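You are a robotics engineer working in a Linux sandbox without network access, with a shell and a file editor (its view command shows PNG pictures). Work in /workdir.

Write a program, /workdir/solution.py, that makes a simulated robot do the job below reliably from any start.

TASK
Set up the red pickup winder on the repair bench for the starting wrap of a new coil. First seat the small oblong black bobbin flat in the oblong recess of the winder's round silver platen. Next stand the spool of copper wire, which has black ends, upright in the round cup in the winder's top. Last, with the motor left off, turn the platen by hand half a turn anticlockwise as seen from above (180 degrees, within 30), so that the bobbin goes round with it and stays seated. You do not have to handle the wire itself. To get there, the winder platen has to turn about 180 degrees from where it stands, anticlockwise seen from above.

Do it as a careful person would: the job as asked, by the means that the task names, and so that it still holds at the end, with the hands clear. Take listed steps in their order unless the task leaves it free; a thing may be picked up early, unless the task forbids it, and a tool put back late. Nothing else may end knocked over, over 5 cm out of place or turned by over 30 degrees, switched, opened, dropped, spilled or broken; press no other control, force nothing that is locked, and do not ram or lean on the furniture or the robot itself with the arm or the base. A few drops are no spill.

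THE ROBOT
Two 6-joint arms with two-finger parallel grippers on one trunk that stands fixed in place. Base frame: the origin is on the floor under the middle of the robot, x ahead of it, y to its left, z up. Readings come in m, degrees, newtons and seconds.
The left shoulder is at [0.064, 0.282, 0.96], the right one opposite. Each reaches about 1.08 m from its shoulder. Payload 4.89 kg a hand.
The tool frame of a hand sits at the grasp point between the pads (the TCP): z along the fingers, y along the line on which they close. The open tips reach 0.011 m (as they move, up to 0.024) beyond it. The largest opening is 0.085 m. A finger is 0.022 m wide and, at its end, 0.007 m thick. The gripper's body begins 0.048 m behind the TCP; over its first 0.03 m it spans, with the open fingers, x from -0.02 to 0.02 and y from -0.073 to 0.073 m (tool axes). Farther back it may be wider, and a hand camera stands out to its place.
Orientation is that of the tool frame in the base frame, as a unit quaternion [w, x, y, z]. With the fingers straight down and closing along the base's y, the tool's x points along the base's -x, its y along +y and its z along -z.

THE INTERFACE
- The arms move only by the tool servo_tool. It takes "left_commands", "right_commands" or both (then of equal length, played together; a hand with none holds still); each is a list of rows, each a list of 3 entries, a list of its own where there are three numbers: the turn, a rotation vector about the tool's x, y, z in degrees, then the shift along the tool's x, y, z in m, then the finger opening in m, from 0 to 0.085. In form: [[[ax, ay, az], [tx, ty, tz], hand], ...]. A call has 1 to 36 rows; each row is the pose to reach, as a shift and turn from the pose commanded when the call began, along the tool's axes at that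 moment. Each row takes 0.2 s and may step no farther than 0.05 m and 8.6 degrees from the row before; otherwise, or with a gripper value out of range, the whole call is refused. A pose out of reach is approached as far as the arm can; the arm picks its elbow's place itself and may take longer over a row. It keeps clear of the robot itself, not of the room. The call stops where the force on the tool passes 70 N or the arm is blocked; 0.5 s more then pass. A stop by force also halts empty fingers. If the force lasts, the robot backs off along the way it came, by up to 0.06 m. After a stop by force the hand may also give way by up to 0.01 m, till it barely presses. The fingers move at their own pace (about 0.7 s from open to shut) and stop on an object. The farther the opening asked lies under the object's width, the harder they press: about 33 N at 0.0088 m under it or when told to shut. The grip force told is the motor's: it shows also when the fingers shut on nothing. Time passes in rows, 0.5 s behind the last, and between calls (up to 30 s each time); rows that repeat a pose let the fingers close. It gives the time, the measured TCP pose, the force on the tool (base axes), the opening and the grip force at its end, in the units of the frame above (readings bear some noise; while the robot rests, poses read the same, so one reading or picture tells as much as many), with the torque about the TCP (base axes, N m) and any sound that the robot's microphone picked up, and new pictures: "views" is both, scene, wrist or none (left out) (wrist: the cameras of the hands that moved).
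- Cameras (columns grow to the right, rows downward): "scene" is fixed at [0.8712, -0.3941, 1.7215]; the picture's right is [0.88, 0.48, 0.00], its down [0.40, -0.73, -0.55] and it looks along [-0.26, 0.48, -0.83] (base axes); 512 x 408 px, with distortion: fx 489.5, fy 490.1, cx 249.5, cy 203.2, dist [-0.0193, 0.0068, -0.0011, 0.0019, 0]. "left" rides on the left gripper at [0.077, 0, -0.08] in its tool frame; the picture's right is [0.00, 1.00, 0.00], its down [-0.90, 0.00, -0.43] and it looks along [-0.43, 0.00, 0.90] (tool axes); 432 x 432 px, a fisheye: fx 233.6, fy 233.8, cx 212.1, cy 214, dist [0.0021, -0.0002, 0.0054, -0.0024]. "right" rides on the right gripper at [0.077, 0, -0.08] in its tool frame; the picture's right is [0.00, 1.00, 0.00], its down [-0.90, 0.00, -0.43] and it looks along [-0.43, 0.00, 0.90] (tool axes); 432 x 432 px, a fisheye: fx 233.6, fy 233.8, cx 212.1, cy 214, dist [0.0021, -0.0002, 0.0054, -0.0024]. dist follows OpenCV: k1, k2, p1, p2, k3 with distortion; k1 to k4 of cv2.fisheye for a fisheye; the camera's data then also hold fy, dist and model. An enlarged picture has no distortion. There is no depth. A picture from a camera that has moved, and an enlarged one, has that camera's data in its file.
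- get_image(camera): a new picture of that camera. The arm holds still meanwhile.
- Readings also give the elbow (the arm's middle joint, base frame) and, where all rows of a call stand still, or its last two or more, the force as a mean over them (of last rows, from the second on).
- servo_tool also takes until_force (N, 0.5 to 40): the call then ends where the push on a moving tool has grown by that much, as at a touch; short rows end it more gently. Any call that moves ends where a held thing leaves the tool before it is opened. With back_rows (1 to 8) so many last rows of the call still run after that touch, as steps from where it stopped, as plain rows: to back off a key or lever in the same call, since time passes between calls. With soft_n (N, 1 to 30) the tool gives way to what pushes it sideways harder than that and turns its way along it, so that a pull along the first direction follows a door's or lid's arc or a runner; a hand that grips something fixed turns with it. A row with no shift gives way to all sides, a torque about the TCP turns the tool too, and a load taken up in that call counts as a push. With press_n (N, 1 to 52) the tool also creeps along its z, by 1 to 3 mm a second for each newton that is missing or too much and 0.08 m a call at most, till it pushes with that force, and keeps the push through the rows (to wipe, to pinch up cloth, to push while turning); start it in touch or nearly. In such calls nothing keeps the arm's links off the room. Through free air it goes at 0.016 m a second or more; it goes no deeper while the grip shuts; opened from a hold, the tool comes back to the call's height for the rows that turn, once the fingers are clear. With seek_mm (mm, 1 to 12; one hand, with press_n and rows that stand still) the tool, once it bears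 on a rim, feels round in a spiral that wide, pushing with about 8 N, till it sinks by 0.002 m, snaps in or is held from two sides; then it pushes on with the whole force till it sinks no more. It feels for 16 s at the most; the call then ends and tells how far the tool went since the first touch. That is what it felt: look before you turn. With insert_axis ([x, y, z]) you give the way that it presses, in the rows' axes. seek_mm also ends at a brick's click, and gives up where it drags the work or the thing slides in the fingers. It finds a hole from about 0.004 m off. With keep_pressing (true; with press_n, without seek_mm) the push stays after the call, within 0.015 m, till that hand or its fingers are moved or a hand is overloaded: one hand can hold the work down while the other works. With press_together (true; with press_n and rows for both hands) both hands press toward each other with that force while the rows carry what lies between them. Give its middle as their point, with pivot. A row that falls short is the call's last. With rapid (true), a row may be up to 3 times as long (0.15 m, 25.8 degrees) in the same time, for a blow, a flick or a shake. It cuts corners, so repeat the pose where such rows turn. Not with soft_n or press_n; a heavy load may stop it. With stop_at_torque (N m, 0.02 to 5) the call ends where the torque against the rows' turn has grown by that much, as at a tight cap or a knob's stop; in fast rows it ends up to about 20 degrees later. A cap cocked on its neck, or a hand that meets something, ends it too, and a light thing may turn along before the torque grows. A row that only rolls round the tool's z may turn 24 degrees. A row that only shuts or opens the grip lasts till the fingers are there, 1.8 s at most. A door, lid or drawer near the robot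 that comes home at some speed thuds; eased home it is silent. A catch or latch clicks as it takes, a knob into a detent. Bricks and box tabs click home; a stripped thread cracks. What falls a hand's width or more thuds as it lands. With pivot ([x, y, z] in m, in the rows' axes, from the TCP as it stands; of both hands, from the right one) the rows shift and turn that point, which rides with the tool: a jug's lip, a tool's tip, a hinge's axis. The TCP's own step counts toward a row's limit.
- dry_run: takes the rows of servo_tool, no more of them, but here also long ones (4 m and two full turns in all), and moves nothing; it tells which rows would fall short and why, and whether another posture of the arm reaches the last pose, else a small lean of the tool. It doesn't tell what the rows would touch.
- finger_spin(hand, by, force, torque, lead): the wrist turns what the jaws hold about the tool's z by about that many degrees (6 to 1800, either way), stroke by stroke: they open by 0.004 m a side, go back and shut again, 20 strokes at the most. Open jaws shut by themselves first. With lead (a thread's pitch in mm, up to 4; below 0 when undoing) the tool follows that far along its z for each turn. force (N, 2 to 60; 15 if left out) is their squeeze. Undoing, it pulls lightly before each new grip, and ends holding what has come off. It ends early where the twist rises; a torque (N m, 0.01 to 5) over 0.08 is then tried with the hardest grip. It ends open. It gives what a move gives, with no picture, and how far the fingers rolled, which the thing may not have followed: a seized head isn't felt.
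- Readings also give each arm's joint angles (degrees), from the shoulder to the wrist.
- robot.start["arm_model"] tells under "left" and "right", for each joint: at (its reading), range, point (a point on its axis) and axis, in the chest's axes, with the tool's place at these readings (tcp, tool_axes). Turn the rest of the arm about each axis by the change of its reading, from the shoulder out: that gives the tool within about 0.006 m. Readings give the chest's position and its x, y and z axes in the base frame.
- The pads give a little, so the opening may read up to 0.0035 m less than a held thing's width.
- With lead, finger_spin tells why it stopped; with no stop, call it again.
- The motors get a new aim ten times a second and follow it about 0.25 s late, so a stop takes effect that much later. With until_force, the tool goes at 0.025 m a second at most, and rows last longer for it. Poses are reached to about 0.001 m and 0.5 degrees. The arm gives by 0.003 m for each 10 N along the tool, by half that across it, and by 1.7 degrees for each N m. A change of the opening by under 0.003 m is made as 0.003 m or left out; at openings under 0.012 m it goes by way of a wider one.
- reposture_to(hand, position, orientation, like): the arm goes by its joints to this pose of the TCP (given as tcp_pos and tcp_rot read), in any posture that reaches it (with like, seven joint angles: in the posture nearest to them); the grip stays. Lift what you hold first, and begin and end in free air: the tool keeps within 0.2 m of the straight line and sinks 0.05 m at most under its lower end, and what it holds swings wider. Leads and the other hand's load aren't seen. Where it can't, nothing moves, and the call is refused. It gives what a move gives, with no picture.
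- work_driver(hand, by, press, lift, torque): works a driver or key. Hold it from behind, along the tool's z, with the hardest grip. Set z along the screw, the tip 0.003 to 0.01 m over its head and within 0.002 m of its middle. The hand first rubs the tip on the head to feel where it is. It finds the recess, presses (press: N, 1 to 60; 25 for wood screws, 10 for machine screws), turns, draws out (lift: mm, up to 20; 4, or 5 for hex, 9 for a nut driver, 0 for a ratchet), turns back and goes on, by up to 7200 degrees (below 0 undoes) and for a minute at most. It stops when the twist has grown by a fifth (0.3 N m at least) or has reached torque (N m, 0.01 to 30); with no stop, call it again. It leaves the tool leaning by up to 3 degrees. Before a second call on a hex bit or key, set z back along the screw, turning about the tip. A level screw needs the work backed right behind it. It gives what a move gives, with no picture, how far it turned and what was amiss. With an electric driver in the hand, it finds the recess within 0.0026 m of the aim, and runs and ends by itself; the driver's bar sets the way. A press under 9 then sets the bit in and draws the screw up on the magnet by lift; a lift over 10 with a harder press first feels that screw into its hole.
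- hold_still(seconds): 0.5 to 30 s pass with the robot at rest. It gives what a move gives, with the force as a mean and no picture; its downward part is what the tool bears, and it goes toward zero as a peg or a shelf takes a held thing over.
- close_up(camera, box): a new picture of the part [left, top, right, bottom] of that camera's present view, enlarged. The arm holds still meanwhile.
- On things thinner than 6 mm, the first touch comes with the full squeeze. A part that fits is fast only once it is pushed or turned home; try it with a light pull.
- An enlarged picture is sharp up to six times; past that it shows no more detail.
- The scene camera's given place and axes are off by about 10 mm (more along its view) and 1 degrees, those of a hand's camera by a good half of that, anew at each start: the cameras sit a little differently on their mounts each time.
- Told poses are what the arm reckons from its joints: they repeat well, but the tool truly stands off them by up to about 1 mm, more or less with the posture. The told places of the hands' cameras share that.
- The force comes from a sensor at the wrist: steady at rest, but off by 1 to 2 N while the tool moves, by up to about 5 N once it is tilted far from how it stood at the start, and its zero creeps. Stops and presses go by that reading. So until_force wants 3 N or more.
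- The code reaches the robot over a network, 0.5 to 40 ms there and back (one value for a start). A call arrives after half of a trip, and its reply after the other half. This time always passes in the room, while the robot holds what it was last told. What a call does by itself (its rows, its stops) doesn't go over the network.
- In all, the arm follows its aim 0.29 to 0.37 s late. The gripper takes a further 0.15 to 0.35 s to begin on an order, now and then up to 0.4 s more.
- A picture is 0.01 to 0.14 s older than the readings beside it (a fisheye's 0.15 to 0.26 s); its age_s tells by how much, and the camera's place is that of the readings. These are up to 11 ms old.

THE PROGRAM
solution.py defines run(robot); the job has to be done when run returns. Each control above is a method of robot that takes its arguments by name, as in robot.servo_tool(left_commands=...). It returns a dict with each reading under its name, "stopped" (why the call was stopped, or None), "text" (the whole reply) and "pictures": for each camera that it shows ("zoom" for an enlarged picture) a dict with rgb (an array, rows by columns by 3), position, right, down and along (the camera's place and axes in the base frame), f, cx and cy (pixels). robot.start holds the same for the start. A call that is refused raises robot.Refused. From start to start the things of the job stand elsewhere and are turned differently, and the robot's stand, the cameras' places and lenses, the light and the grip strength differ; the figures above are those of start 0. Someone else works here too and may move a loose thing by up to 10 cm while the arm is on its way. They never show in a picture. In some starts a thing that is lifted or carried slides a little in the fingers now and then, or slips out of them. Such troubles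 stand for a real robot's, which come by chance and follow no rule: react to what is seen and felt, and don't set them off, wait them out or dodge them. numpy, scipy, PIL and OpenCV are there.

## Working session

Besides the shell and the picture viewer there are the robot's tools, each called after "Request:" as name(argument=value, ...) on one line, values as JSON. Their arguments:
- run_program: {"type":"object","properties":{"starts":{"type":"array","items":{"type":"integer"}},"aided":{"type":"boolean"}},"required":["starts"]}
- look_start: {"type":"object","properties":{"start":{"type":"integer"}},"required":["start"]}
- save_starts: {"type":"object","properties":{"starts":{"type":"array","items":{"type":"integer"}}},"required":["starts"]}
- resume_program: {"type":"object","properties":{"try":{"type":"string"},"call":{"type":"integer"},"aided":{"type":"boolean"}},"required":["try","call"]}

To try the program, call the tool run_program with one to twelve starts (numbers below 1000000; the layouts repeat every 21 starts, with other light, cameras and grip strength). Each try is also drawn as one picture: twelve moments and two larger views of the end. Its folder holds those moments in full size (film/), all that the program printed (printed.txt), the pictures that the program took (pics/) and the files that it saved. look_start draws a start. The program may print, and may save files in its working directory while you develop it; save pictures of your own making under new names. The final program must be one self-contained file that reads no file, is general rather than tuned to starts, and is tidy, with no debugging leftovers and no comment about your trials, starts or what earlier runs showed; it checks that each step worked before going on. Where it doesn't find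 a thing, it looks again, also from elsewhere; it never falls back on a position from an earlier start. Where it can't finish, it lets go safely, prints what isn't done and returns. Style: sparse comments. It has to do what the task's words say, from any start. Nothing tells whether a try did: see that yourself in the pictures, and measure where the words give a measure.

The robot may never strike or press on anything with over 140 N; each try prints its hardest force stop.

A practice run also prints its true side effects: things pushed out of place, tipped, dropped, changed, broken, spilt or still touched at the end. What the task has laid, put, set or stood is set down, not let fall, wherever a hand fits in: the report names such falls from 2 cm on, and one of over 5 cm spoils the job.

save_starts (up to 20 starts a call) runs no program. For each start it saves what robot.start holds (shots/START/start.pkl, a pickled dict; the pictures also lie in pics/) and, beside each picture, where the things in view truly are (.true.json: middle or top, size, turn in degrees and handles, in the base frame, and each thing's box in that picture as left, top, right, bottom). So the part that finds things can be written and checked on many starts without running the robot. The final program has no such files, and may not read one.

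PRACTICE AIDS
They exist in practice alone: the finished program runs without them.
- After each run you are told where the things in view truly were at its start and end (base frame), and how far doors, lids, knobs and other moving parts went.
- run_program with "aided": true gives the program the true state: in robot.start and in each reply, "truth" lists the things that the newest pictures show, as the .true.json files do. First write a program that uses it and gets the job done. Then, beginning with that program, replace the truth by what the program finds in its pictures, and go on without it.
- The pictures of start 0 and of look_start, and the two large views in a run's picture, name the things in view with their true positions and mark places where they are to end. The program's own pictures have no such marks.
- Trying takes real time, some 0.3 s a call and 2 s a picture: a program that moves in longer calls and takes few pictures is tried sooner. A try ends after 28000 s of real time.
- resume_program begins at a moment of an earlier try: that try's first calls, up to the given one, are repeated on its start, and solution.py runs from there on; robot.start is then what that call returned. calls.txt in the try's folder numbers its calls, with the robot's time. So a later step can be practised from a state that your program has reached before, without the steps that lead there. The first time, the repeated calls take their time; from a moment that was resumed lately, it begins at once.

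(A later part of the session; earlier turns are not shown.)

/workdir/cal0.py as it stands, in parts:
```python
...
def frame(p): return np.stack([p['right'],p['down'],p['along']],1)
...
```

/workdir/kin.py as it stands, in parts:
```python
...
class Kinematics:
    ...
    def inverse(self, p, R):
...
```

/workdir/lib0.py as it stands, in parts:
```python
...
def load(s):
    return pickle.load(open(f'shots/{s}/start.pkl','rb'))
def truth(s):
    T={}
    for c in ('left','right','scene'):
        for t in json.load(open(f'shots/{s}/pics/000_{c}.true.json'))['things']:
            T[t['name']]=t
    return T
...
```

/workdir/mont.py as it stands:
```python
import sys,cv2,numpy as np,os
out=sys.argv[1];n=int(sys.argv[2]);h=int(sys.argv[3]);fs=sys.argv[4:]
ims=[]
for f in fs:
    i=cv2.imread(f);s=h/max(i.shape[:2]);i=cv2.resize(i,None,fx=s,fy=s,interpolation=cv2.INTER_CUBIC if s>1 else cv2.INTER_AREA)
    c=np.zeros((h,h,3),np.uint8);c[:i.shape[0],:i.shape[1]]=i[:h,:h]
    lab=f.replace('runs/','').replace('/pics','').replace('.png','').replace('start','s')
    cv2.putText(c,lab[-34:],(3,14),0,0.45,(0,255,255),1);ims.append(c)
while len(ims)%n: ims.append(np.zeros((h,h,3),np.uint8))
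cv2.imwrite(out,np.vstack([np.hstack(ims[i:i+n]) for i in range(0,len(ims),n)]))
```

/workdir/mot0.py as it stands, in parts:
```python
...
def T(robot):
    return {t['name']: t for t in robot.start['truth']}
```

View /workdir/pics/a.png

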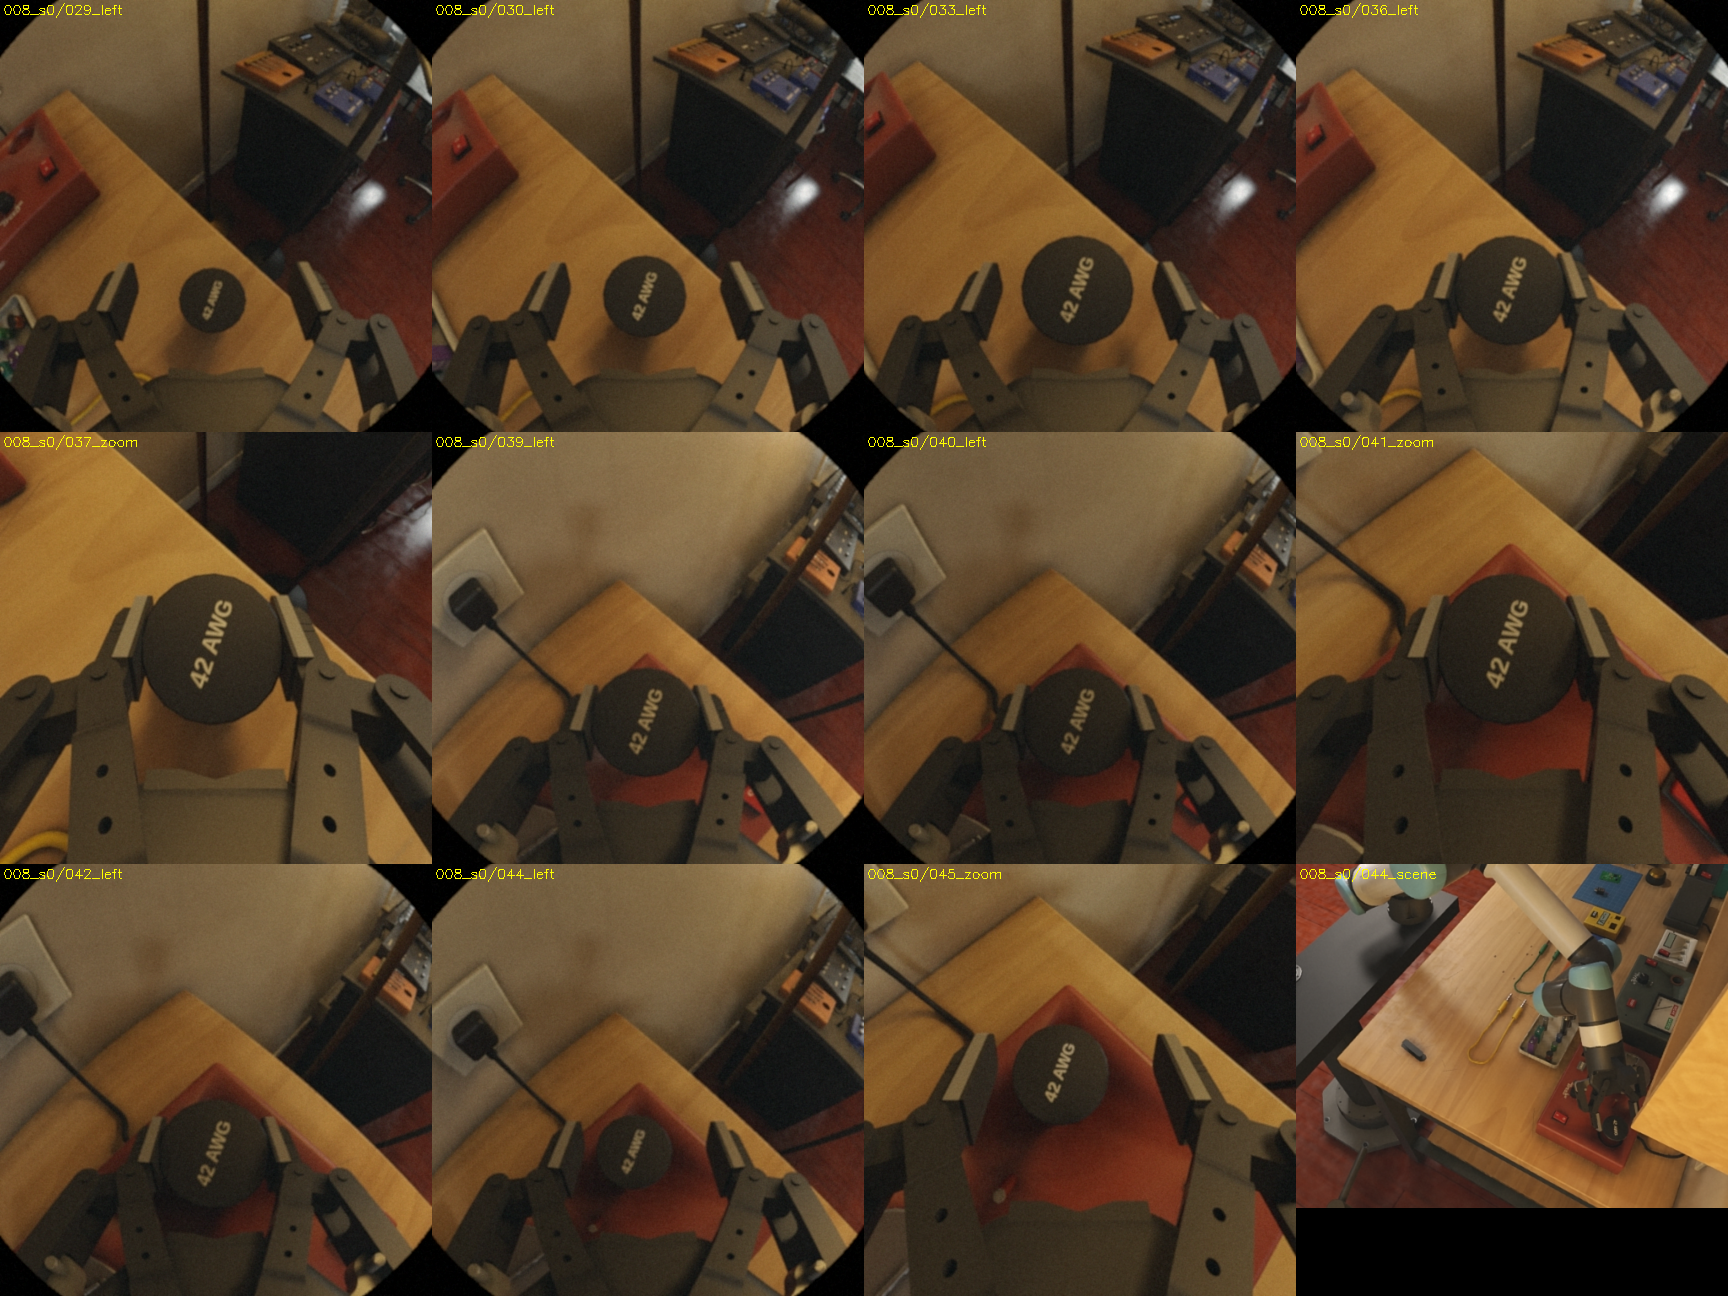

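```bash
cd /workdir; d=$(ls -d runs/007*)/pics; python3 mont.py pics/a.png 4 432 $d/004_left.png $d/005_zoom.png $d/006_left.png $d/008_left.png $d/009_zoom.png $d/014_left.png $d/015_zoom.png $d/016_left.png $d/018_left.png $d/019_zoom.png $d/043_left.png $d/050_left.png;  d=$(ls -d runs/006*)/pics; python3 mont.py pics/b.png 4 432 $d/*_left.png $d/*zoom.png
```

```text
(no output)
```

View /workdir/pics/a.png

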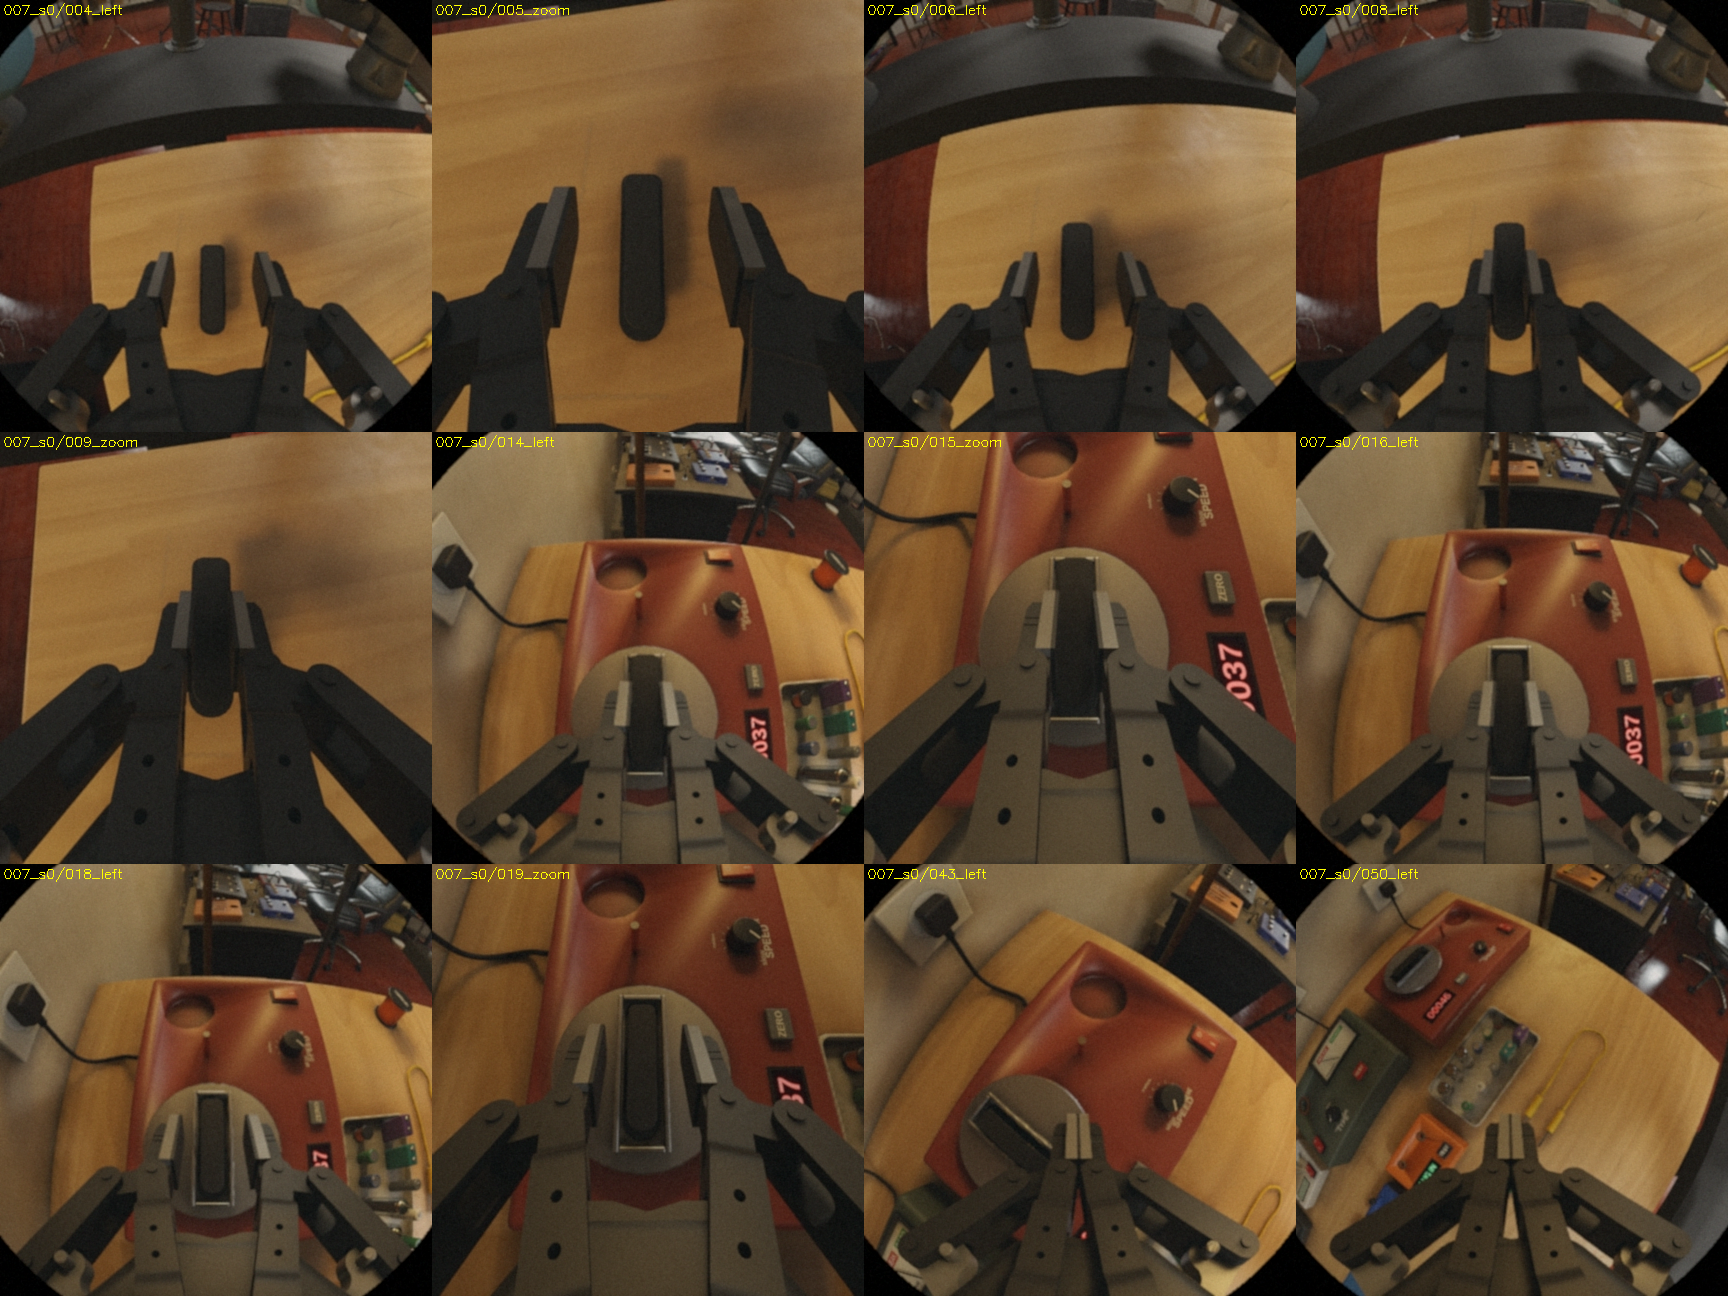

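View /workdir/pics/b.png

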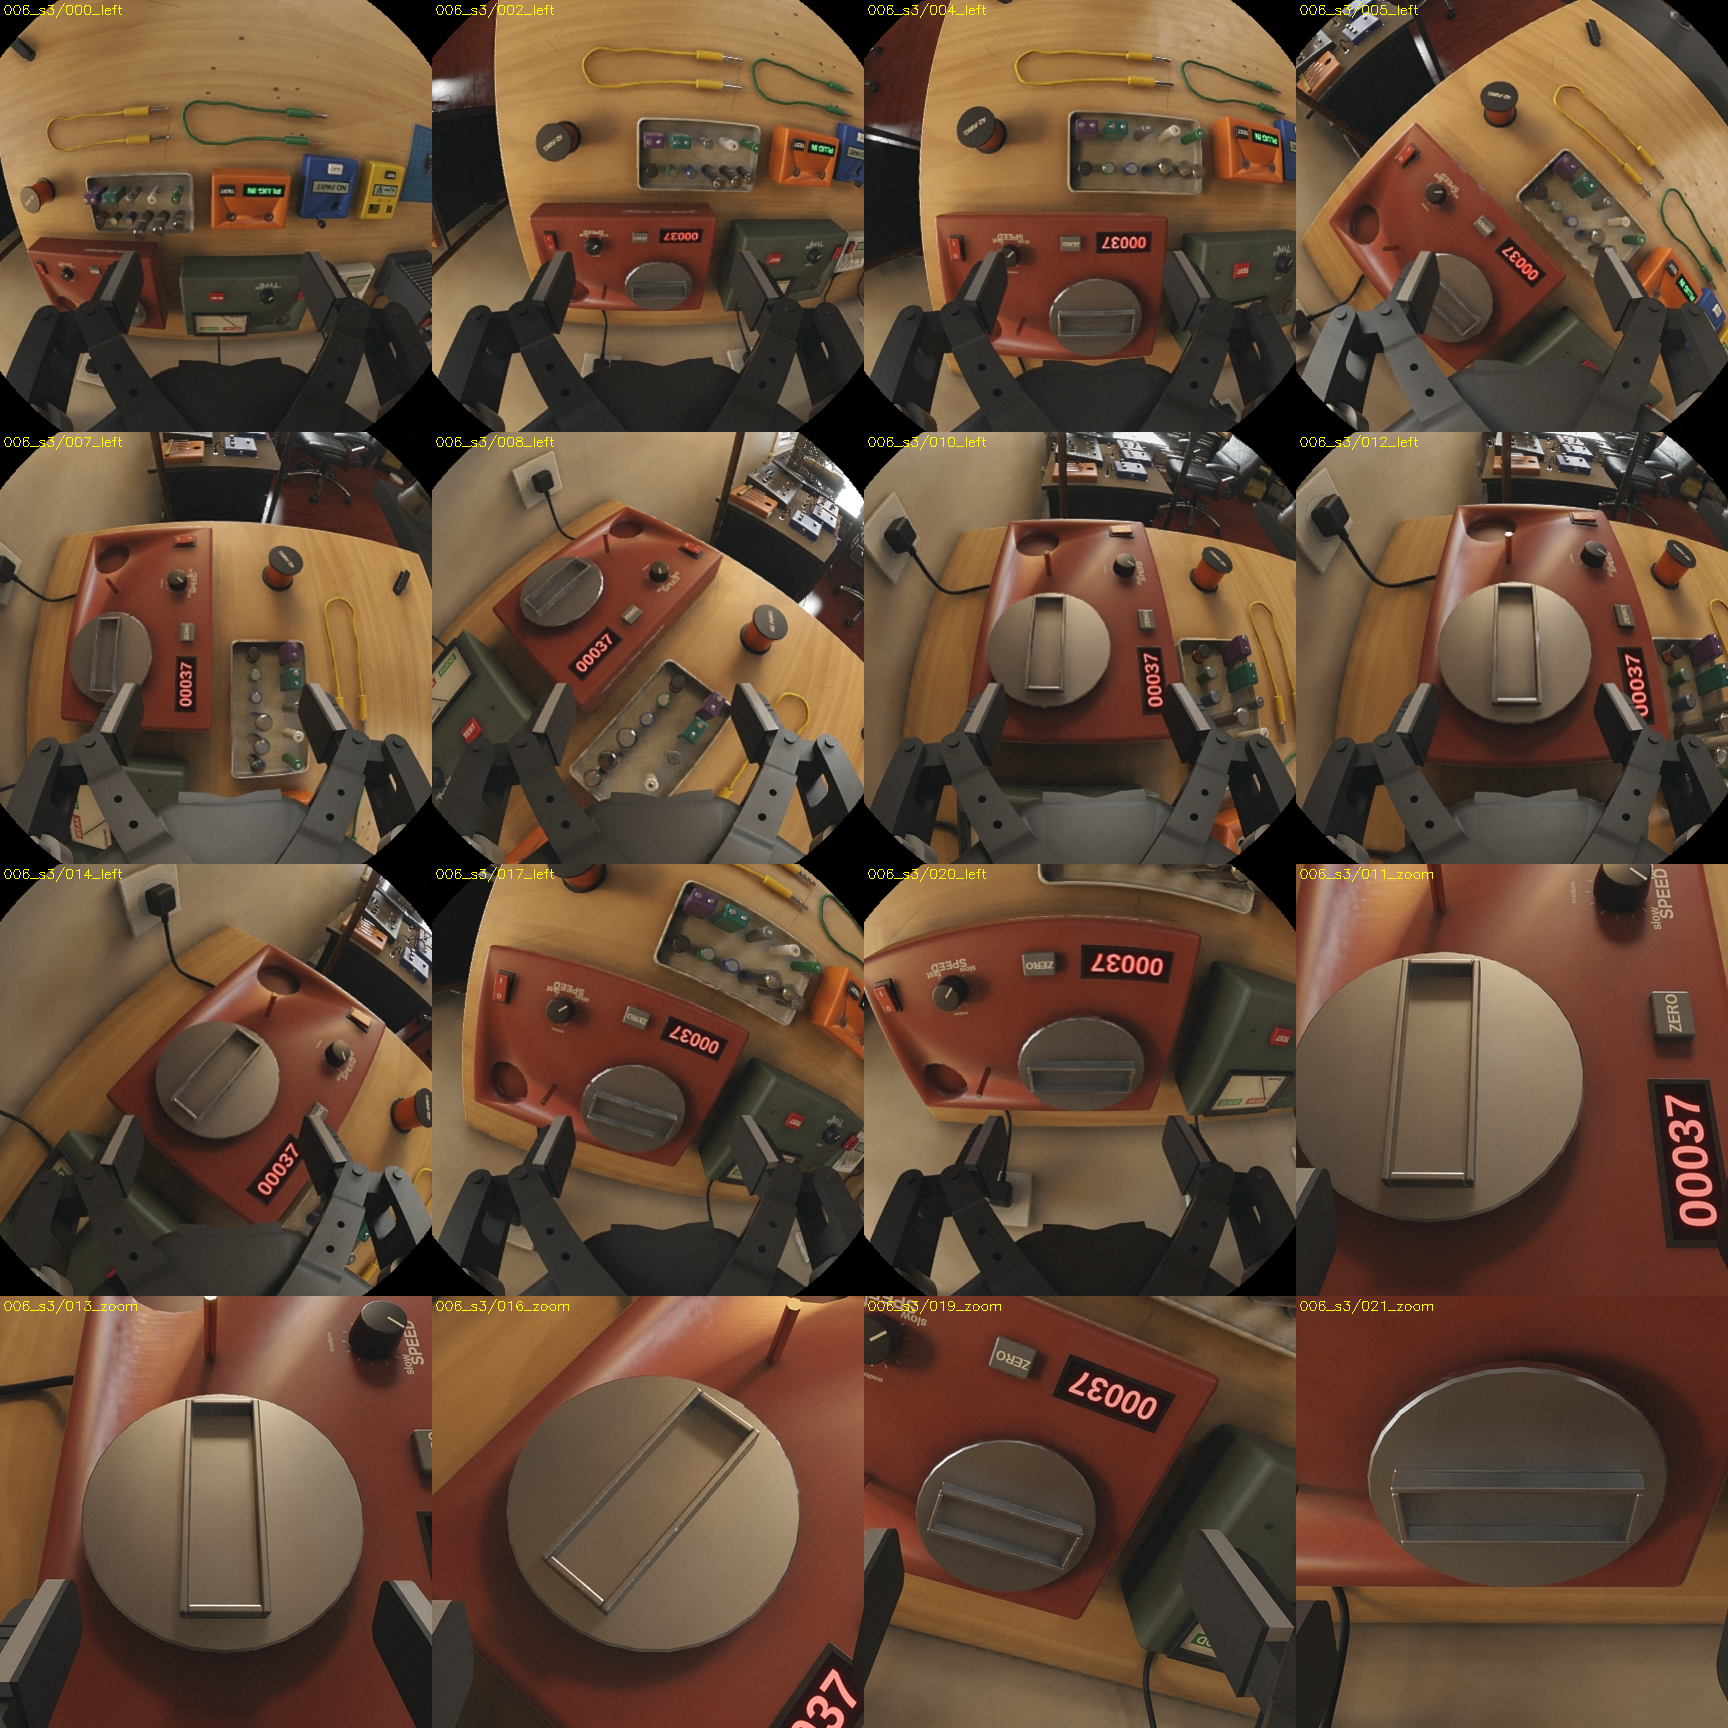

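```bash
cd /workdir; python3 -c "
from lib0 import *
np.set_printoptions(precision=4,suppress=True,linewidth=200)
s=load(0)
print(s.keys())
for side in ('left','right'):
    m=s['arm_model'][side]
    for k,v in m.items(): print(side,k,np.array(v))
print(s['pictures']['left'].keys())
for i in range(21):
    s=load(i);T=truth(i)
    g=lambda n,k:(T[n].get(k) if n in T else None)
    print(i,s['chest position'],'L',s['left_tcp_pos'],'R',s['right_tcp_pos'],'P',g('winder platen recess','top'),[ (t.get('centre'),t.get('yaw')) for n,t in T.items() if 'bobbin' in n or 'wire spool' in n])
"; cat runs/007*/printed.txt | tail -30
```

```text
dict_keys(['stopped', 'text', 'time_s', 'left_tcp_pos', 'left_tcp_rot', 'left_force', 'left_wrist_torque', 'left_opening', 'left_grasp_force', 'left_joint angles', 'left_elbow', 'right_tcp_pos', 'right_tcp_rot', 'right_force', 'right_wrist_torque', 'right_opening', 'right_grasp_force', 'right_joint angles', 'right_elbow', 'chest position', 'chest axes', 'pictures', 'arm_model'])
left at [-1.64  6.57  0.   87.74 94.29 89.94 -1.6 ]
left range [[-170.  170.]
 [ -95.  112.]
 [   0.    0.]
 [   2.  164.]
 [ -66.  273.]
 [-170.  170.]
 [-175.  175.]]
left point [[0.06   0.42   0.    ]
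 [0.064  0.2821 0.    ]
 [0.064  0.2821 0.    ]
 [0.1088 0.4144 0.4222]
 [0.4996 0.4256 0.3927]
 [0.5032 0.2986 0.3927]
 [0.6031 0.3014 0.2926]]
left axis [[ 0.      0.     -1.    ]
 [-0.0286  0.9996  0.    ]
 [ 0.      0.      0.    ]
 [-0.0286  0.9996  0.    ]
 [ 0.0286 -0.9996  0.    ]
 [ 0.9996  0.0286 -0.0005]
 [ 0.0005  0.001   1.    ]]
left slides [False False False False False False False]
left tcp [0.603  0.3013 0.1506]
left tool_axes [[-1.     -0.0006  0.0005]
 [-0.0006  1.     -0.001 ]
 [-0.0005 -0.001  -1.    ]]
right at [ 4.55 -4.84  0.   88.13 83.4  89.96  4.55]
right range [[-170.  170.]
 [ -95.  112.]
 [   0.    0.]
 [   2.  164.]
 [ -66.  273.]
 [-170.  170.]
 [-175.  175.]]
right point [[ 0.06   -0.42    0.    ]
 [ 0.0491 -0.2824  0.    ]
 [ 0.0491 -0.2824  0.    ]
 [ 0.0237 -0.4159  0.4235]
 [ 0.4118 -0.385   0.4693]
 [ 0.4017 -0.2584  0.4693]
 [ 0.5016 -0.2504  0.3695]]
right axis [[ 0.      0.      1.    ]
 [-0.0794  0.9968  0.    ]
 [ 0.      0.      0.    ]
 [-0.0794  0.9968  0.    ]
 [ 0.0794 -0.9968  0.    ]
 [-0.9968 -0.0794 -0.0021]
 [ 0.002   0.0009 -1.    ]]
right slides [False False False False False False False]
right tcp [ 0.5019 -0.2502  0.2275]
right tool_axes [[-1.     -0.0001 -0.002 ]
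 [-0.0001  1.      0.0009]
 [ 0.002   0.0009 -1.    ]]
dict_keys(['position', 'right', 'down', 'along', 'f', 'cx', 'cy', 'fy', 'dist', 'model', 'age_s', 'rgb'])
0 [-0.0001, 0.0001, 0.9601] L [0.6033, 0.301, 1.1107] R [0.5019, -0.2503, 1.1875] P [0.9, 0.125, 0.893] [([0.41, -0.037, 0.829], -11.0), ([0.587, -0.089, 0.847], -65.0)]
1 [0.0001, -0.0001, 0.9601] L [0.6027, 0.2683, 1.1484] R [0.5557, -0.2681, 1.1272] P [0.95, 0.075, 0.893] [([0.495, 0.109, 0.829], -105.0), ([0.711, -0.103, 0.847], -108.0)]
2 [0.0, -0.0001, 0.9598] L [0.6392, 0.3172, 1.1318] R [0.51, -0.2325, 1.1365] P [0.9, 0.025, 0.893] [([0.433, 0.155, 0.829], -172.0), ([0.288, -0.194, 0.847], 98.0)]
3 [0.0, -0.0, 0.9602] L [0.5688, 0.2651, 1.1041] R [0.5922, -0.2783, 1.1202] P [0.85, 0.075, 0.893] [([0.328, -0.094, 0.829], 45.0), ([0.617, -0.073, 0.847], -59.0)]
4 [0.0001, 0.0001, 0.9601] L [0.4894, 0.2719, 1.211] R [0.4533, -0.1404, 1.208] P [0.9, 0.075, 0.893] [([0.349, 0.094, 0.829], 115.0), ([0.712, -0.046, 0.847], -4.0)]
5 [0.0001, -0.0001, 0.9598] L [0.5455, 0.2921, 1.1301] R [0.4635, -0.1026, 1.166] P [0.9, 0.125, 0.893] [([0.371, 0.27, 0.829], -162.0), ([0.448, -0.06, 0.847], -68.0)]
6 [-0.0, 0.0001, 0.96] L [0.5409, 0.1468, 1.1586] R [0.5076, -0.2359, 1.197] P [0.85, 0.075, 0.893] [([0.579, -0.061, 0.829], 108.0), ([0.504, -0.158, 0.847], -156.0)]
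7 [0.0001, 0.0001, 0.96] L [0.4726, 0.3011, 1.1983] R [0.5433, -0.1375, 1.156] P [0.9, 0.075, 0.893] [([0.384, 0.186, 0.829], -91.0), ([0.41, 0.006, 0.847], -153.0)]
8 [-0.0, 0.0002, 0.9598] L [0.5282, 0.188, 1.178] R [0.5891, -0.2956, 1.1743] P [0.9, 0.025, 0.893] [([0.412, 0.146, 0.829], 108.0), ([0.351, -0.198, 0.847], -42.0)]
9 [-0.0002, -0.0001, 0.9601] L [0.4553, 0.1326, 1.1831] R [0.5527, -0.2602, 1.1441] P [0.85, 0.025, 0.893] [([0.321, -0.115, 0.829], -67.0), ([0.422, 0.051, 0.847], 43.0)]
10 [0.0, -0.0001, 0.96] L [0.5459, 0.3675, 1.1443] R [0.4658, -0.0889, 1.2056] P [0.85, 0.075, 0.893] [([0.393, 0.261, 0.829], 160.0), ([0.226, 0.039, 0.847], -166.0)]
11 [-0.0, -0.0001, 0.96] L [0.5127, 0.2264, 1.1777] R [0.4501, -0.1486, 1.204] P [0.85, 0.075, 0.893] [([0.312, 0.158, 0.829], 141.0), ([0.356, -0.116, 0.847], 58.0)]
12 [-0.0001, 0.0001, 0.96] L [0.5159, 0.2177, 1.2031] R [0.5153, -0.2173, 1.1315] P [0.9, 0.075, 0.893] [([0.466, -0.134, 0.829], 136.0), ([0.469, -0.016, 0.847], -8.0)]
13 [-0.0001, -0.0001, 0.9599] L [0.4991, 0.255, 1.1423] R [0.4584, -0.1221, 1.2051] P [0.95, 0.125, 0.893] [([0.387, 0.223, 0.829], 42.0), ([0.381, -0.109, 0.847], -172.0)]
14 [-0.0, -0.0001, 0.9601] L [0.5193, 0.2105, 1.124] R [0.4953, -0.2632, 1.1529] P [0.9, 0.075, 0.893] [([0.365, 0.025, 0.829], -159.0), ([0.525, -0.097, 0.847], -145.0)]
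15 [-0.0002, 0.0, 0.9598] L [0.5521, 0.3085, 1.1802] R [0.5282, -0.1875, 1.1777] P [0.9, 0.125, 0.893] [([0.375, -0.091, 0.829], 35.0), ([0.489, 0.019, 0.847], -157.0)]
16 [-0.0, 0.0, 0.96] L [0.4437, 0.1685, 1.2124] R [0.5371, -0.1606, 1.1518] P [0.85, 0.025, 0.893] [([0.435, 0.257, 0.829], 166.0), ([0.339, -0.123, 0.847], -75.0)]
17 [-0.0002, -0.0001, 0.9597] L [0.5813, 0.2135, 1.1539] R [0.4451, -0.1644, 1.2123] P [0.9, 0.075, 0.893] [([0.384, 0.253, 0.829], -138.0), ([0.578, -0.152, 0.847], -142.0)]
18 [-0.0001, -0.0, 0.9601] L [0.6064, 0.3453, 1.131] R [0.5168, -0.2172, 1.1419] P [0.9, 0.125, 0.893] [([0.478, -0.006, 0.829], -146.0), ([0.339, 0.091, 0.847], -119.0)]
19 [0.0, 0.0002, 0.96] L [0.4641, 0.1008, 1.1726] R [0.5187, -0.3283, 1.192] P [0.85, 0.025, 0.893] [([0.413, -0.213, 0.829], 171.0), ([0.344, -0.005, 0.847], -165.0)]
20 [0.0001, 0.0001, 0.9601] L [0.4848, 0.2819, 1.1918] R [0.5148, -0.2215, 1.103] P [0.95, 0.075, 0.893] [([0.445, 0.229, 0.829], 174.0), ([0.33, -0.153, 0.847], 6.0)]
     TRUTH {'name': 'copper wire spool', 'centre': [0.415, -0.788, 0.027], 'yaw': -84.0, 'tilt': 0, 'foot_top_z': [0.0, 0.054]}
right go [ 0.9225 -0.0271  0.9088] [40. 40.  0.] -> [ 0.9225 -0.027   0.9085] None [0.8 0.4 0.4] 0.0
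     TRUTH {'name': 'copper wire spool', 'centre': [0.415, -0.788, 0.027], 'yaw': -84.0, 'tilt': 0, 'foot_top_z': [0.0, 0.054]}
right hand 0.075 0.0748 0.1
right go [ 0.9125 -0.0271  0.9688] [40. 40.  0.] -> [ 0.9122 -0.0274  0.9693] None [ 0.6  0.  -0.2] 0.0748
     TRUTH {'name': 'copper wire spool', 'centre': [0.415, -0.788, 0.027], 'yaw': -84.0, 'tilt': 0, 'foot_top_z': [0.0, 0.054]}
right go [ 0.55 -0.2   1.1 ] [40. 40.  0.] -> [ 0.5495 -0.2012  1.0972] None [1.1 0.5 0.1] 0.0748
right go [ 0.5 -0.4  1.1] [40. 40.  0.] -> [ 0.4996 -0.3999  1.0993] None [ 0.4 -0.2  0.4] 0.0748
left go [0.8662 0.16   0.979 ] [305.  35.   0.] -> [0.8666 0.1601 0.9791] None [-1.6  2.   1.2] 0.0
left go [0.8662 0.16   0.927 ] [305.  35.   0.] -> [0.8658 0.1597 0.9271] None [-0.6  1.8  1.6] 0.0
left go [0.8662 0.16   0.913 ] [305.  35.   0.] -> [0.8661 0.16   0.9175] stopped in row 14 (left hand): the force on the tool changed by as much as was asked; the commanded pose now lies on the row's line, as far along as the tool got [-0.3  1.9  3.1] 0.0
corner [0.86884245 0.15624808 0.8915115 ]
     TRUTH {'name': 'pickup bobbin', 'centre': [0.9, 0.125, 0.902], 'yaw': 175.0, 'tilt': 0, 'foot_top_z': [0.893, 0.911]}
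     TRUTH {'name': 'winder platen', 'centre': [0.9, 0.125, 0.89], 'now': 85.5}
[0.  3.4 4.1] [0.86827116 0.09375254 0.89144845] None
left go [0.8662 0.0978 0.959 ] [305.  35.   0.] -> [0.8664 0.0977 0.9582] None [-0.5  1.7  0.8] 0.0
     TRUTH {'name': 'pickup bobbin', 'centre': [0.9, 0.125, 0.902], 'yaw': 175.0, 'tilt': 0, 'foot_top_z': [0.893, 0.911]}
     TRUTH {'name': 'winder platen', 'centre': [0.9, 0.125, 0.89], 'now': 85.3}
left go [0.8662 0.16   0.959 ] [305.  35.   0.] -> [0.8662 0.1601 0.9594] None [-1.   1.8  0.9] 0.0
left go [0.8662 0.16   0.927 ] [305.  35.   0.] -> [0.8665 0.16   0.9263] None [-0.6  2.2  1.6] 0.0
left go [0.8662 0.16   0.913 ] [305.  35.   0.] -> [0.8667 0.1607 0.9176] stopped in row 14 (left hand): the force on the tool changed by as much as was asked; the commanded pose now lies on the row's line, as far along as the tool got [-0.9  2.5  2.2] 0.0
corner [0.86938532 0.15669822 0.89164283]
     TRUTH {'name': 'pickup bobbin', 'centre': [0.9, 0.125, 0.902], 'yaw': -94.0, 'tilt': 0, 'foot_top_z': [0.893, 0.911]}
     TRUTH {'name': 'winder platen', 'centre': [0.9, 0.125, 0.89], 'now': 176.2}
[-0.4  3.1  4.5] [0.86829137 0.09321117 0.89140768] None
left go [0.8662 0.0978 0.959 ] [305.  35.   0.] -> [0.8666 0.0982 0.9577] None [-1.1  2.2  1.2] 0.0
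     TRUTH {'name': 'pickup bobbin', 'centre': [0.9, 0.125, 0.902], 'yaw': -94.0, 'tilt': 0, 'foot_top_z': [0.893, 0.911]}
     TRUTH {'name': 'winder platen', 'centre': [0.9, 0.125, 0.89], 'now': 176.2}
left go [0.8662 0.16   0.959 ] [305.  35.   0.] -> [0.8658 0.16   0.9591] None [-0.7  1.6  1.4] 0.0
left go [0.6  0.25 1.1 ] [305.  35.   0.] -> [0.5992 0.2474 1.0995] None [-0.3  2.2  1.7] 0.0
```

```bash
cd /workdir; mkdir -p src; cat > src/a_head.py <<'EOF'
"""Seat the bobbin in the winder's platen, stand the spool in its cup, turn the platen half a turn.

A pose is (x, y, z, yaw, lean): the camera side of the hand faces yaw, and a positive lean points
the fingers that way too. The left arm does the work and looks with its own camera.
"""
import itertools

import cv2
import numpy as np
from scipy.optimize import least_squares
from scipy.sparse.csgraph import dijkstra
from scipy.spatial.distance import cdist
from scipy.spatial.transform import Rotation

UP = np.array([0.0, 0.0, 1.0])
OPEN = 0.085
PAD_CORNER = np.array([-0.011, 0.0, 0.024])
CAMERA = np.array([0.077, 0.0, -0.08])

BENCH_TOP, WINDER_TOP, PLATEN_TOP, CUP_FLOOR = 0.82, 0.88, 0.893, 0.865
CUP_OFFSET = np.array([0.025, -0.15, 0.0])

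# Boxes (x0, x1, y0, y1, z0, z1) about the platen's axis, in the winder's axes.
FURNITURE = np.array([
    [-0.65, 0.18, -0.27, 1.20, 0.00, 0.820],    # bench
    [-0.125, 0.075, -0.20, 0.085, 0.80, 0.880],  # winder
    [-0.045, 0.045, -0.045, 0.045, 0.80, 0.903],  # platen
    [0.00, 0.01, -0.095, -0.085, 0.80, 0.911],  # wire guide
    [-0.11, -0.06, -0.19, -0.01, 0.80, 0.897],  # controls
    [-0.38, -0.30, -0.10, 0.36, 0.80, 0.834],   # patch leads
    [-0.10, 0.08, 0.10, 0.35, 0.80, 0.905],     # valve tester
    [-0.45, 0.18, 0.36, 1.20, 0.80, 0.980],     # tall instruments
    [0.035, 0.40, -0.25, 1.20, 1.175, 2.000],   # shelf
    [0.035, 0.40, -0.25, -0.225, 1.13, 2.000],  # shelf side
    [0.20, 0.60, -2.00, 2.00, 0.00, 3.000],     # wall
    [-0.39, -0.28, -0.90, -0.42, 0.00, 1.090],  # microphone stand
])
CLUTTER = np.array([
    [-0.255, -0.155, -0.04, 0.16, 0.80, 0.906],  # tray of valves
    [-0.30, -0.16, 0.17, 0.36, 0.80, 0.900],     # small testers
])
# The same in the base frame: beam, mast, left shoulder and the parked right arm.
BODY = np.array([
    [-0.30, 0.19, -0.70, 0.70, 0.00, 0.85],
    [-0.30, 0.09, -0.08, 0.08, 0.00, 2.00],
    [-0.10, 0.16, 0.20, 0.52, 0.00, 1.04],
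    [-0.30, 0.16, -0.60, -0.20, 0.00, 1.50],
    [0.00, 0.42, -0.60, -0.34, 1.20, 1.70],
])


class Trouble(Exception):
    pass


def unit(v):
    return v / np.linalg.norm(v, axis=-1, keepdims=True)


def wrap(degrees, period=360.0):
    return (degrees + period / 2) % period - period / 2


def angle_about(axis, a, b):
    return np.degrees(np.arctan2((np.cross(a, b) * axis).sum(-1), (a * b).sum(-1)))


def spin(yaw):
    return Rotation.from_euler("z", yaw, degrees=True).as_matrix()


def attitude(yaw, lean):
    angles = np.stack(np.broadcast_arrays(yaw, -lean, 180.0), -1)
    return Rotation.from_euler("ZYX", angles, degrees=True).as_matrix()


def pose_at(point, yaw, lean, tool_point=(0.0, 0.0, 0.0)):
    return np.r_[point - attitude(yaw, lean) @ tool_point, yaw, lean]


def raised(pose, height):
    return pose + [0, 0, height, 0, 0]


def between(a, b, step):
    n = int(max(np.linalg.norm((b - a)[:3]) / step, np.linalg.norm((b - a)[3:]) / 6)) + 1
    return np.linspace(a, b, n + 1)[1:]


def hand_spheres(opening):
    """Rows (x, y, z, radius) in the tool frame."""
    side, tip = opening / 2, 0.024 - 0.013 * (opening / OPEN) ** 2.4
    half = [(0.005, side + 0.004, tip - 0.006, 0.007), (-0.005, side + 0.004, tip - 0.006, 0.007),
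            (0, side + 0.008, tip - 0.020, 0.013), (0, side + 0.012, tip - 0.036, 0.015),
            (0, 0.5 * side + 0.032, -0.045, 0.022), (0, 0.2 * side + 0.040, -0.070, 0.024)]
    middle = [(0, 0, -0.085, 0.036), (-0.033, 0, -0.095, 0.028), (0.077, 0, -0.085, 0.03)]
    wrist = [(0, 0, z, 0.045) for z in (-0.12, -0.165, -0.21, -0.255)]
    return np.array(half + [(x, -y, z, r) for x, y, z, r in half] + middle + wrist)
EOF
cat > src/b_arm.py <<'EOF'


class Planner:
    """Reach and clearance of the left arm."""

    def __init__(self, start):
        model = start["arm_model"]["left"]
        joints = [0, 1, 3, 4, 5, 6]
        point = np.array(model["point"])[joints]
        across, link = np.array(model["axis"])[[1, 5]]
        flat = lambda v: np.linalg.norm(v - across * (v @ across))
        self.limits = np.array(model["range"])[joints] + [4, -4]
        self.limits[2] = 14, 150
        self.base = point[0] + start["chest position"]
        self.upper, self.fore = flat(point[2] - point[1]), flat(point[3] - point[2])
        self.link = (point[5] - point[4]) @ link
        self.hand = (model["tcp"] - point[4]) @ np.array(model["tool_axes"][2])
        self.offset = (point[4] - point[0]) @ across
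        self.winder = None
        self.loose = {}

    def posture(self, poses):
        """Joint angles, tool axes and spheres along the links; NaN where a pose is out of reach."""
        R = attitude(poses[:, 3], poses[:, 4])
        x, z = R[:, :, 0], R[:, :, 2]
        wrist = poses[:, :3] - self.hand * z - self.base
        with np.errstate(invalid="ignore"):
            heading = np.arctan2(wrist[:, 1], wrist[:, 0]) - np.arcsin(self.offset / np.hypot(*wrist.T[:2]))
            ahead = np.stack([np.cos(heading), np.sin(heading), 0 * heading], 1)
            across = np.cross(UP, ahead)
            link = unit(np.cross(z, across))
            knuckle = wrist - self.link * link
            out, high = (knuckle * ahead).sum(1), knuckle[:, 2]
            bend = np.arccos((out ** 2 + high ** 2 - self.upper ** 2 - self.fore ** 2) / (2 * self.upper * self.fore))
        lift = np.arctan2(out, high) - np.arctan2(self.fore * np.sin(bend), self.upper + self.fore * np.cos(bend))
        pitch = np.degrees(lift + bend) + 90 - angle_about(across, UP, link)
        joints = np.stack([-np.degrees(heading), np.degrees(lift), np.degrees(bend), 100 + wrap(pitch - 100),
                           angle_about(link, -across, z), angle_about(-z, -link, x)], 1)
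        elbow = self.upper * (np.sin(lift)[:, None] * ahead + np.cos(lift)[:, None] * UP)
        end = knuckle - self.offset * across
        links = [elbow * s + self.offset * across for s in (0.3, 0.5, 0.7, 0.9)]
        links += [elbow + (end - elbow) * s for s in np.linspace(0, 1, 7)]
        links += [(end + knuckle) / 2, knuckle, knuckle - 0.02 * link, (knuckle + wrist) / 2]
        return joints, R, np.stack(links, 1) + self.base

    def clearance(self, poses, opening, load=None, fingers=True):
        """The least gap to anything at each pose; -1 where the arm cannot take it."""
        joints, R, links = self.posture(poses)
        spheres = hand_spheres(opening)
        if not fingers:
            spheres = spheres[spheres[:, 2] < -0.04]
        own = len(spheres)
        if load is not None:
            spheres = np.vstack([spheres, load])
        hand = poses[:, None, :3] + np.einsum("nij,kj->nki", R, spheres[:, :3])
        centres = np.concatenate([links[:, 4:], hand], 1)
        radii = np.r_[np.full(links.shape[1] - 4, 0.05), spheres[:, 3]]

        def gap(points, sizes, boxes):
            outside = np.maximum(boxes[:, ::2] - points[:, :, None], points[:, :, None] - boxes[:, 1::2])
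            return (np.linalg.norm(np.maximum(outside, 0), axis=3).min(2) - sizes).min(1)

        gaps = [gap(centres, radii, BODY)]
        pairs = np.linalg.norm(hand[:, :own - 2, None] - links[:, None, :10], axis=3)
        gaps.append((pairs.min(2) - spheres[:own - 2, 3] - 0.05).min(1))
        if self.winder is not None:
            local = (centres - self.winder[0] * [1, 1, 0]) @ spin(self.winder[1])
            gaps.append(gap(local, radii, np.vstack([FURNITURE, CLUTTER])))
        for thing in self.loose.values():
            gaps.append((np.linalg.norm(centres[:, :, None] - thing[:, :3], axis=3) - thing[:, 3]
                         - radii[:, None]).min((1, 2)))
        allowed = ((joints > self.limits[:, 0]) & (joints < self.limits[:, 1])).all(1)
        return np.where(allowed, np.min(gaps, 0), -1.0)

    def unwound(self, pose):
        """The pose with its yaw counted from the heading at which the wrist's roll has its stops."""
        wrist = pose[:3] - self.hand * attitude(*pose[3:])[:, 2] - self.base
        stop = np.degrees(np.arctan2(wrist[1], wrist[0]) - np.arcsin(max(self.offset / np.hypot(*wrist[:2]), -1)))
        return np.r_[pose[:3], stop + (pose[3] - stop) % 360, pose[4]]

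    def route(self, start, goal, opening, load=None, margin=0.015):
        """Corner poses of a short free way, by a lazily checked road map; a load is kept low."""
        ends = np.array([self.unwound(start), self.unwound(goal)])
        need = np.minimum(self.clearance(ends, opening, load) - 0.002, margin)
        if need[1] < -0.5:
            return None
        draw = np.random.default_rng(0).uniform
        low, high = ends.min(0), ends.max(0)
        nodes = np.vstack([draw(low - [0.15, 0.15, 0, 0, 0], high + [0.1, 0.15, 0.12, 0, 0], (300, 5)),
                           draw([0.3, -0.15, 0.9, low[3], low[4]], [0.7, 0.3, 1.15, high[3], high[4]], (200, 5))]
                          + [raised(ends, h) for h in (0.02, 0.04, 0.06, 0.09, 0.12)])
        nodes = np.vstack([ends, nodes[self.clearance(nodes, opening, load) > margin][-250:]])
        scaled = nodes * [1, 1, 1, 0.001, 0.002]
        cost = cdist(scaled, scaled) + 0.02
        if load is not None:
            cost *= 1 + 8 * np.maximum(np.add.outer(nodes[:, 2], nodes[:, 2]) / 2 - BENCH_TOP, 0)
        free = set()
        for _ in range(600):
            before = dijkstra(cost, indices=1, return_predecessors=True)[1]
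            if before[0] < 0:
                return None
            way = [0]
            while way[-1] != 1:
                way.append(before[way[-1]])
            for a, b in set(zip(way, way[1:])) - free:
                poses = np.vstack([nodes[a], between(nodes[a], nodes[b], 0.012)])
                slack = (cdist(poses[:, :3], ends[:, :3]) * 0.15 + need).min(1)
                smooth = np.abs(np.diff(self.posture(poses)[0], axis=0)).max() < 25
                if smooth and (self.clearance(poses, opening, load) > np.minimum(slack, margin)).all():
                    free.add((a, b))
                else:
                    cost[a, b] = cost[b, a] = 0
            if free.issuperset(zip(way, way[1:])):
                return nodes[way]
        return None


class Arm:
    def __init__(self, robot, side):
        self.robot, self.side, self.grip = robot, side, OPEN
        self.read(robot.start)

    def read(self, reply):
        w, x, y, z = reply[f"{self.side}_tcp_rot"]
        self.axes = R = Rotation.from_quat([x, y, z, w]).as_matrix()
        yaw = np.degrees(np.arctan2(R[0, 1], -R[1, 1]))
        self.pose = np.r_[reply[f"{self.side}_tcp_pos"], yaw, np.degrees(np.arctan2(R[2, 0], -R[2, 2]))]
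        self.opening = reply[f"{self.side}_opening"]
        self.force = np.array(reply[f"{self.side}_force"])

    def play(self, poses, **options):
        """Runs through the poses, one a row; returns why the arm stopped short, or None."""
        origin, axes = self.pose[:3], self.axes
        for first in range(0, len(poses), 36):
            part = np.array(poses[first:first + 36])
            R = attitude(part[:, 3], part[:, 4])
            turns = Rotation.from_matrix(axes.T @ R).as_rotvec(degrees=True)
            rows = [[turn.tolist(), shift.tolist(), self.grip] for turn, shift in zip(turns, (part[:, :3] - origin) @ axes)]
            reply = self.robot.servo_tool(**{f"{self.side}_commands": rows}, **options)
            self.read(reply)
            if reply["stopped"]:
                return reply["stopped"]
            origin, axes = part[-1, :3], R[-1]
        return None

    def move(self, *corners, step=0.035, **options):
        poses = [self.pose]
        for corner in corners:
            line = between(poses[-1], np.r_[corner[:3], poses[-1][3] + wrap(corner[3] - poses[-1][3]), corner[4]], step)
            poses += list(line) + [line[-1]]
        return self.play(poses[1:] + poses[-1:] * 2, **options)

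    def follow(self, way, step):
        way = way + [0, 0, 0, 360 * round((self.pose[3] - way[0, 3]) / 360), 0]
        lines = [between(a, b, step) for a, b in zip(way, way[1:])]
        return self.play([pose for line in lines for pose in (*line, line[-1])] + [way[-1]] * 2)

    def set_grip(self, opening):
        self.grip = opening
        self.read(self.robot.servo_tool(**{f"{self.side}_commands": [[[0, 0, 0], [0, 0, 0], opening]]}))
EOF
cat src/a_head.py src/b_arm.py > main.py
cat > t_kin.py <<'EOF'
from main import *
import kin, time
from lib0 import load, truth
np.set_printoptions(precision=3,suppress=True,linewidth=200)
s=load(0);P=Planner(s);K=kin.Kinematics(s,'left')
rng=np.random.default_rng(1)
poses=rng.uniform([0.3,-0.2,0.85,0,-40],[0.9,0.3,1.2,360,55],(8,5))
q=P.posture(poses)[0]
for p,a in zip(poses,q):
    assert np.allclose(attitude(p[3],p[4]),kin.attitude(p[3],p[4]))
    print(a,K.inverse(p[:3],attitude(p[3],p[4])))
t=time.time();print(P.clearance(poses,0.085),time.time()-t)
class Rb: start=s
A=Arm(Rb,'left');print(A.pose,P.unwound(A.pose),P.posture(A.pose[None])[0],s['left_joint angles'])
EOF
python3 t_kin.py
```

```text
[  2.388  21.849  98.599 110.471  92.863 164.152] [  2.388  21.839  98.614 110.476  92.857 164.169]
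[ 17.379   3.72  126.196 161.883 110.503  29.302] [ 17.381   3.709 126.207 161.884 110.507  29.321]
[ 19.865  46.248  49.642  89.622  99.297 124.209] [ 19.866  46.234  49.667  89.633  99.292 124.229]
[ 32.228  33.116  71.422 108.649  75.478 -74.004] [ 32.231  33.107  71.437 108.656  75.476 -73.987]
[  30.903   38.105   82.362  169.283  108.499 -164.484] [  30.906   38.097   82.377  169.288  108.507 -164.467]
[ 31.68   45.097  69.909 115.63  142.14  -90.79 ] [ 31.683  45.088  69.925 115.633 142.137 -90.767]
[ 31.58   32.043  64.316 108.6    76.379 132.653] [ 31.582  32.032  64.333 108.607  76.379 132.67 ]
[ 31.776  64.799  19.324 117.002  99.503  14.327] [ 31.778  64.77   19.381 117.03   99.507  14.345]
[0.135 0.115 0.124 0.148 0.113 0.096 0.147 0.131] 0.0027382373809814453
[  0.603   0.301   1.111 180.     -0.   ] [  0.603   0.301   1.111 180.     -0.   ] [[-1.579  6.616 87.7   94.316 90.    -1.579]] [-1.6, 6.6, 0.0, 87.7, 94.3, 89.9, -1.6]
```

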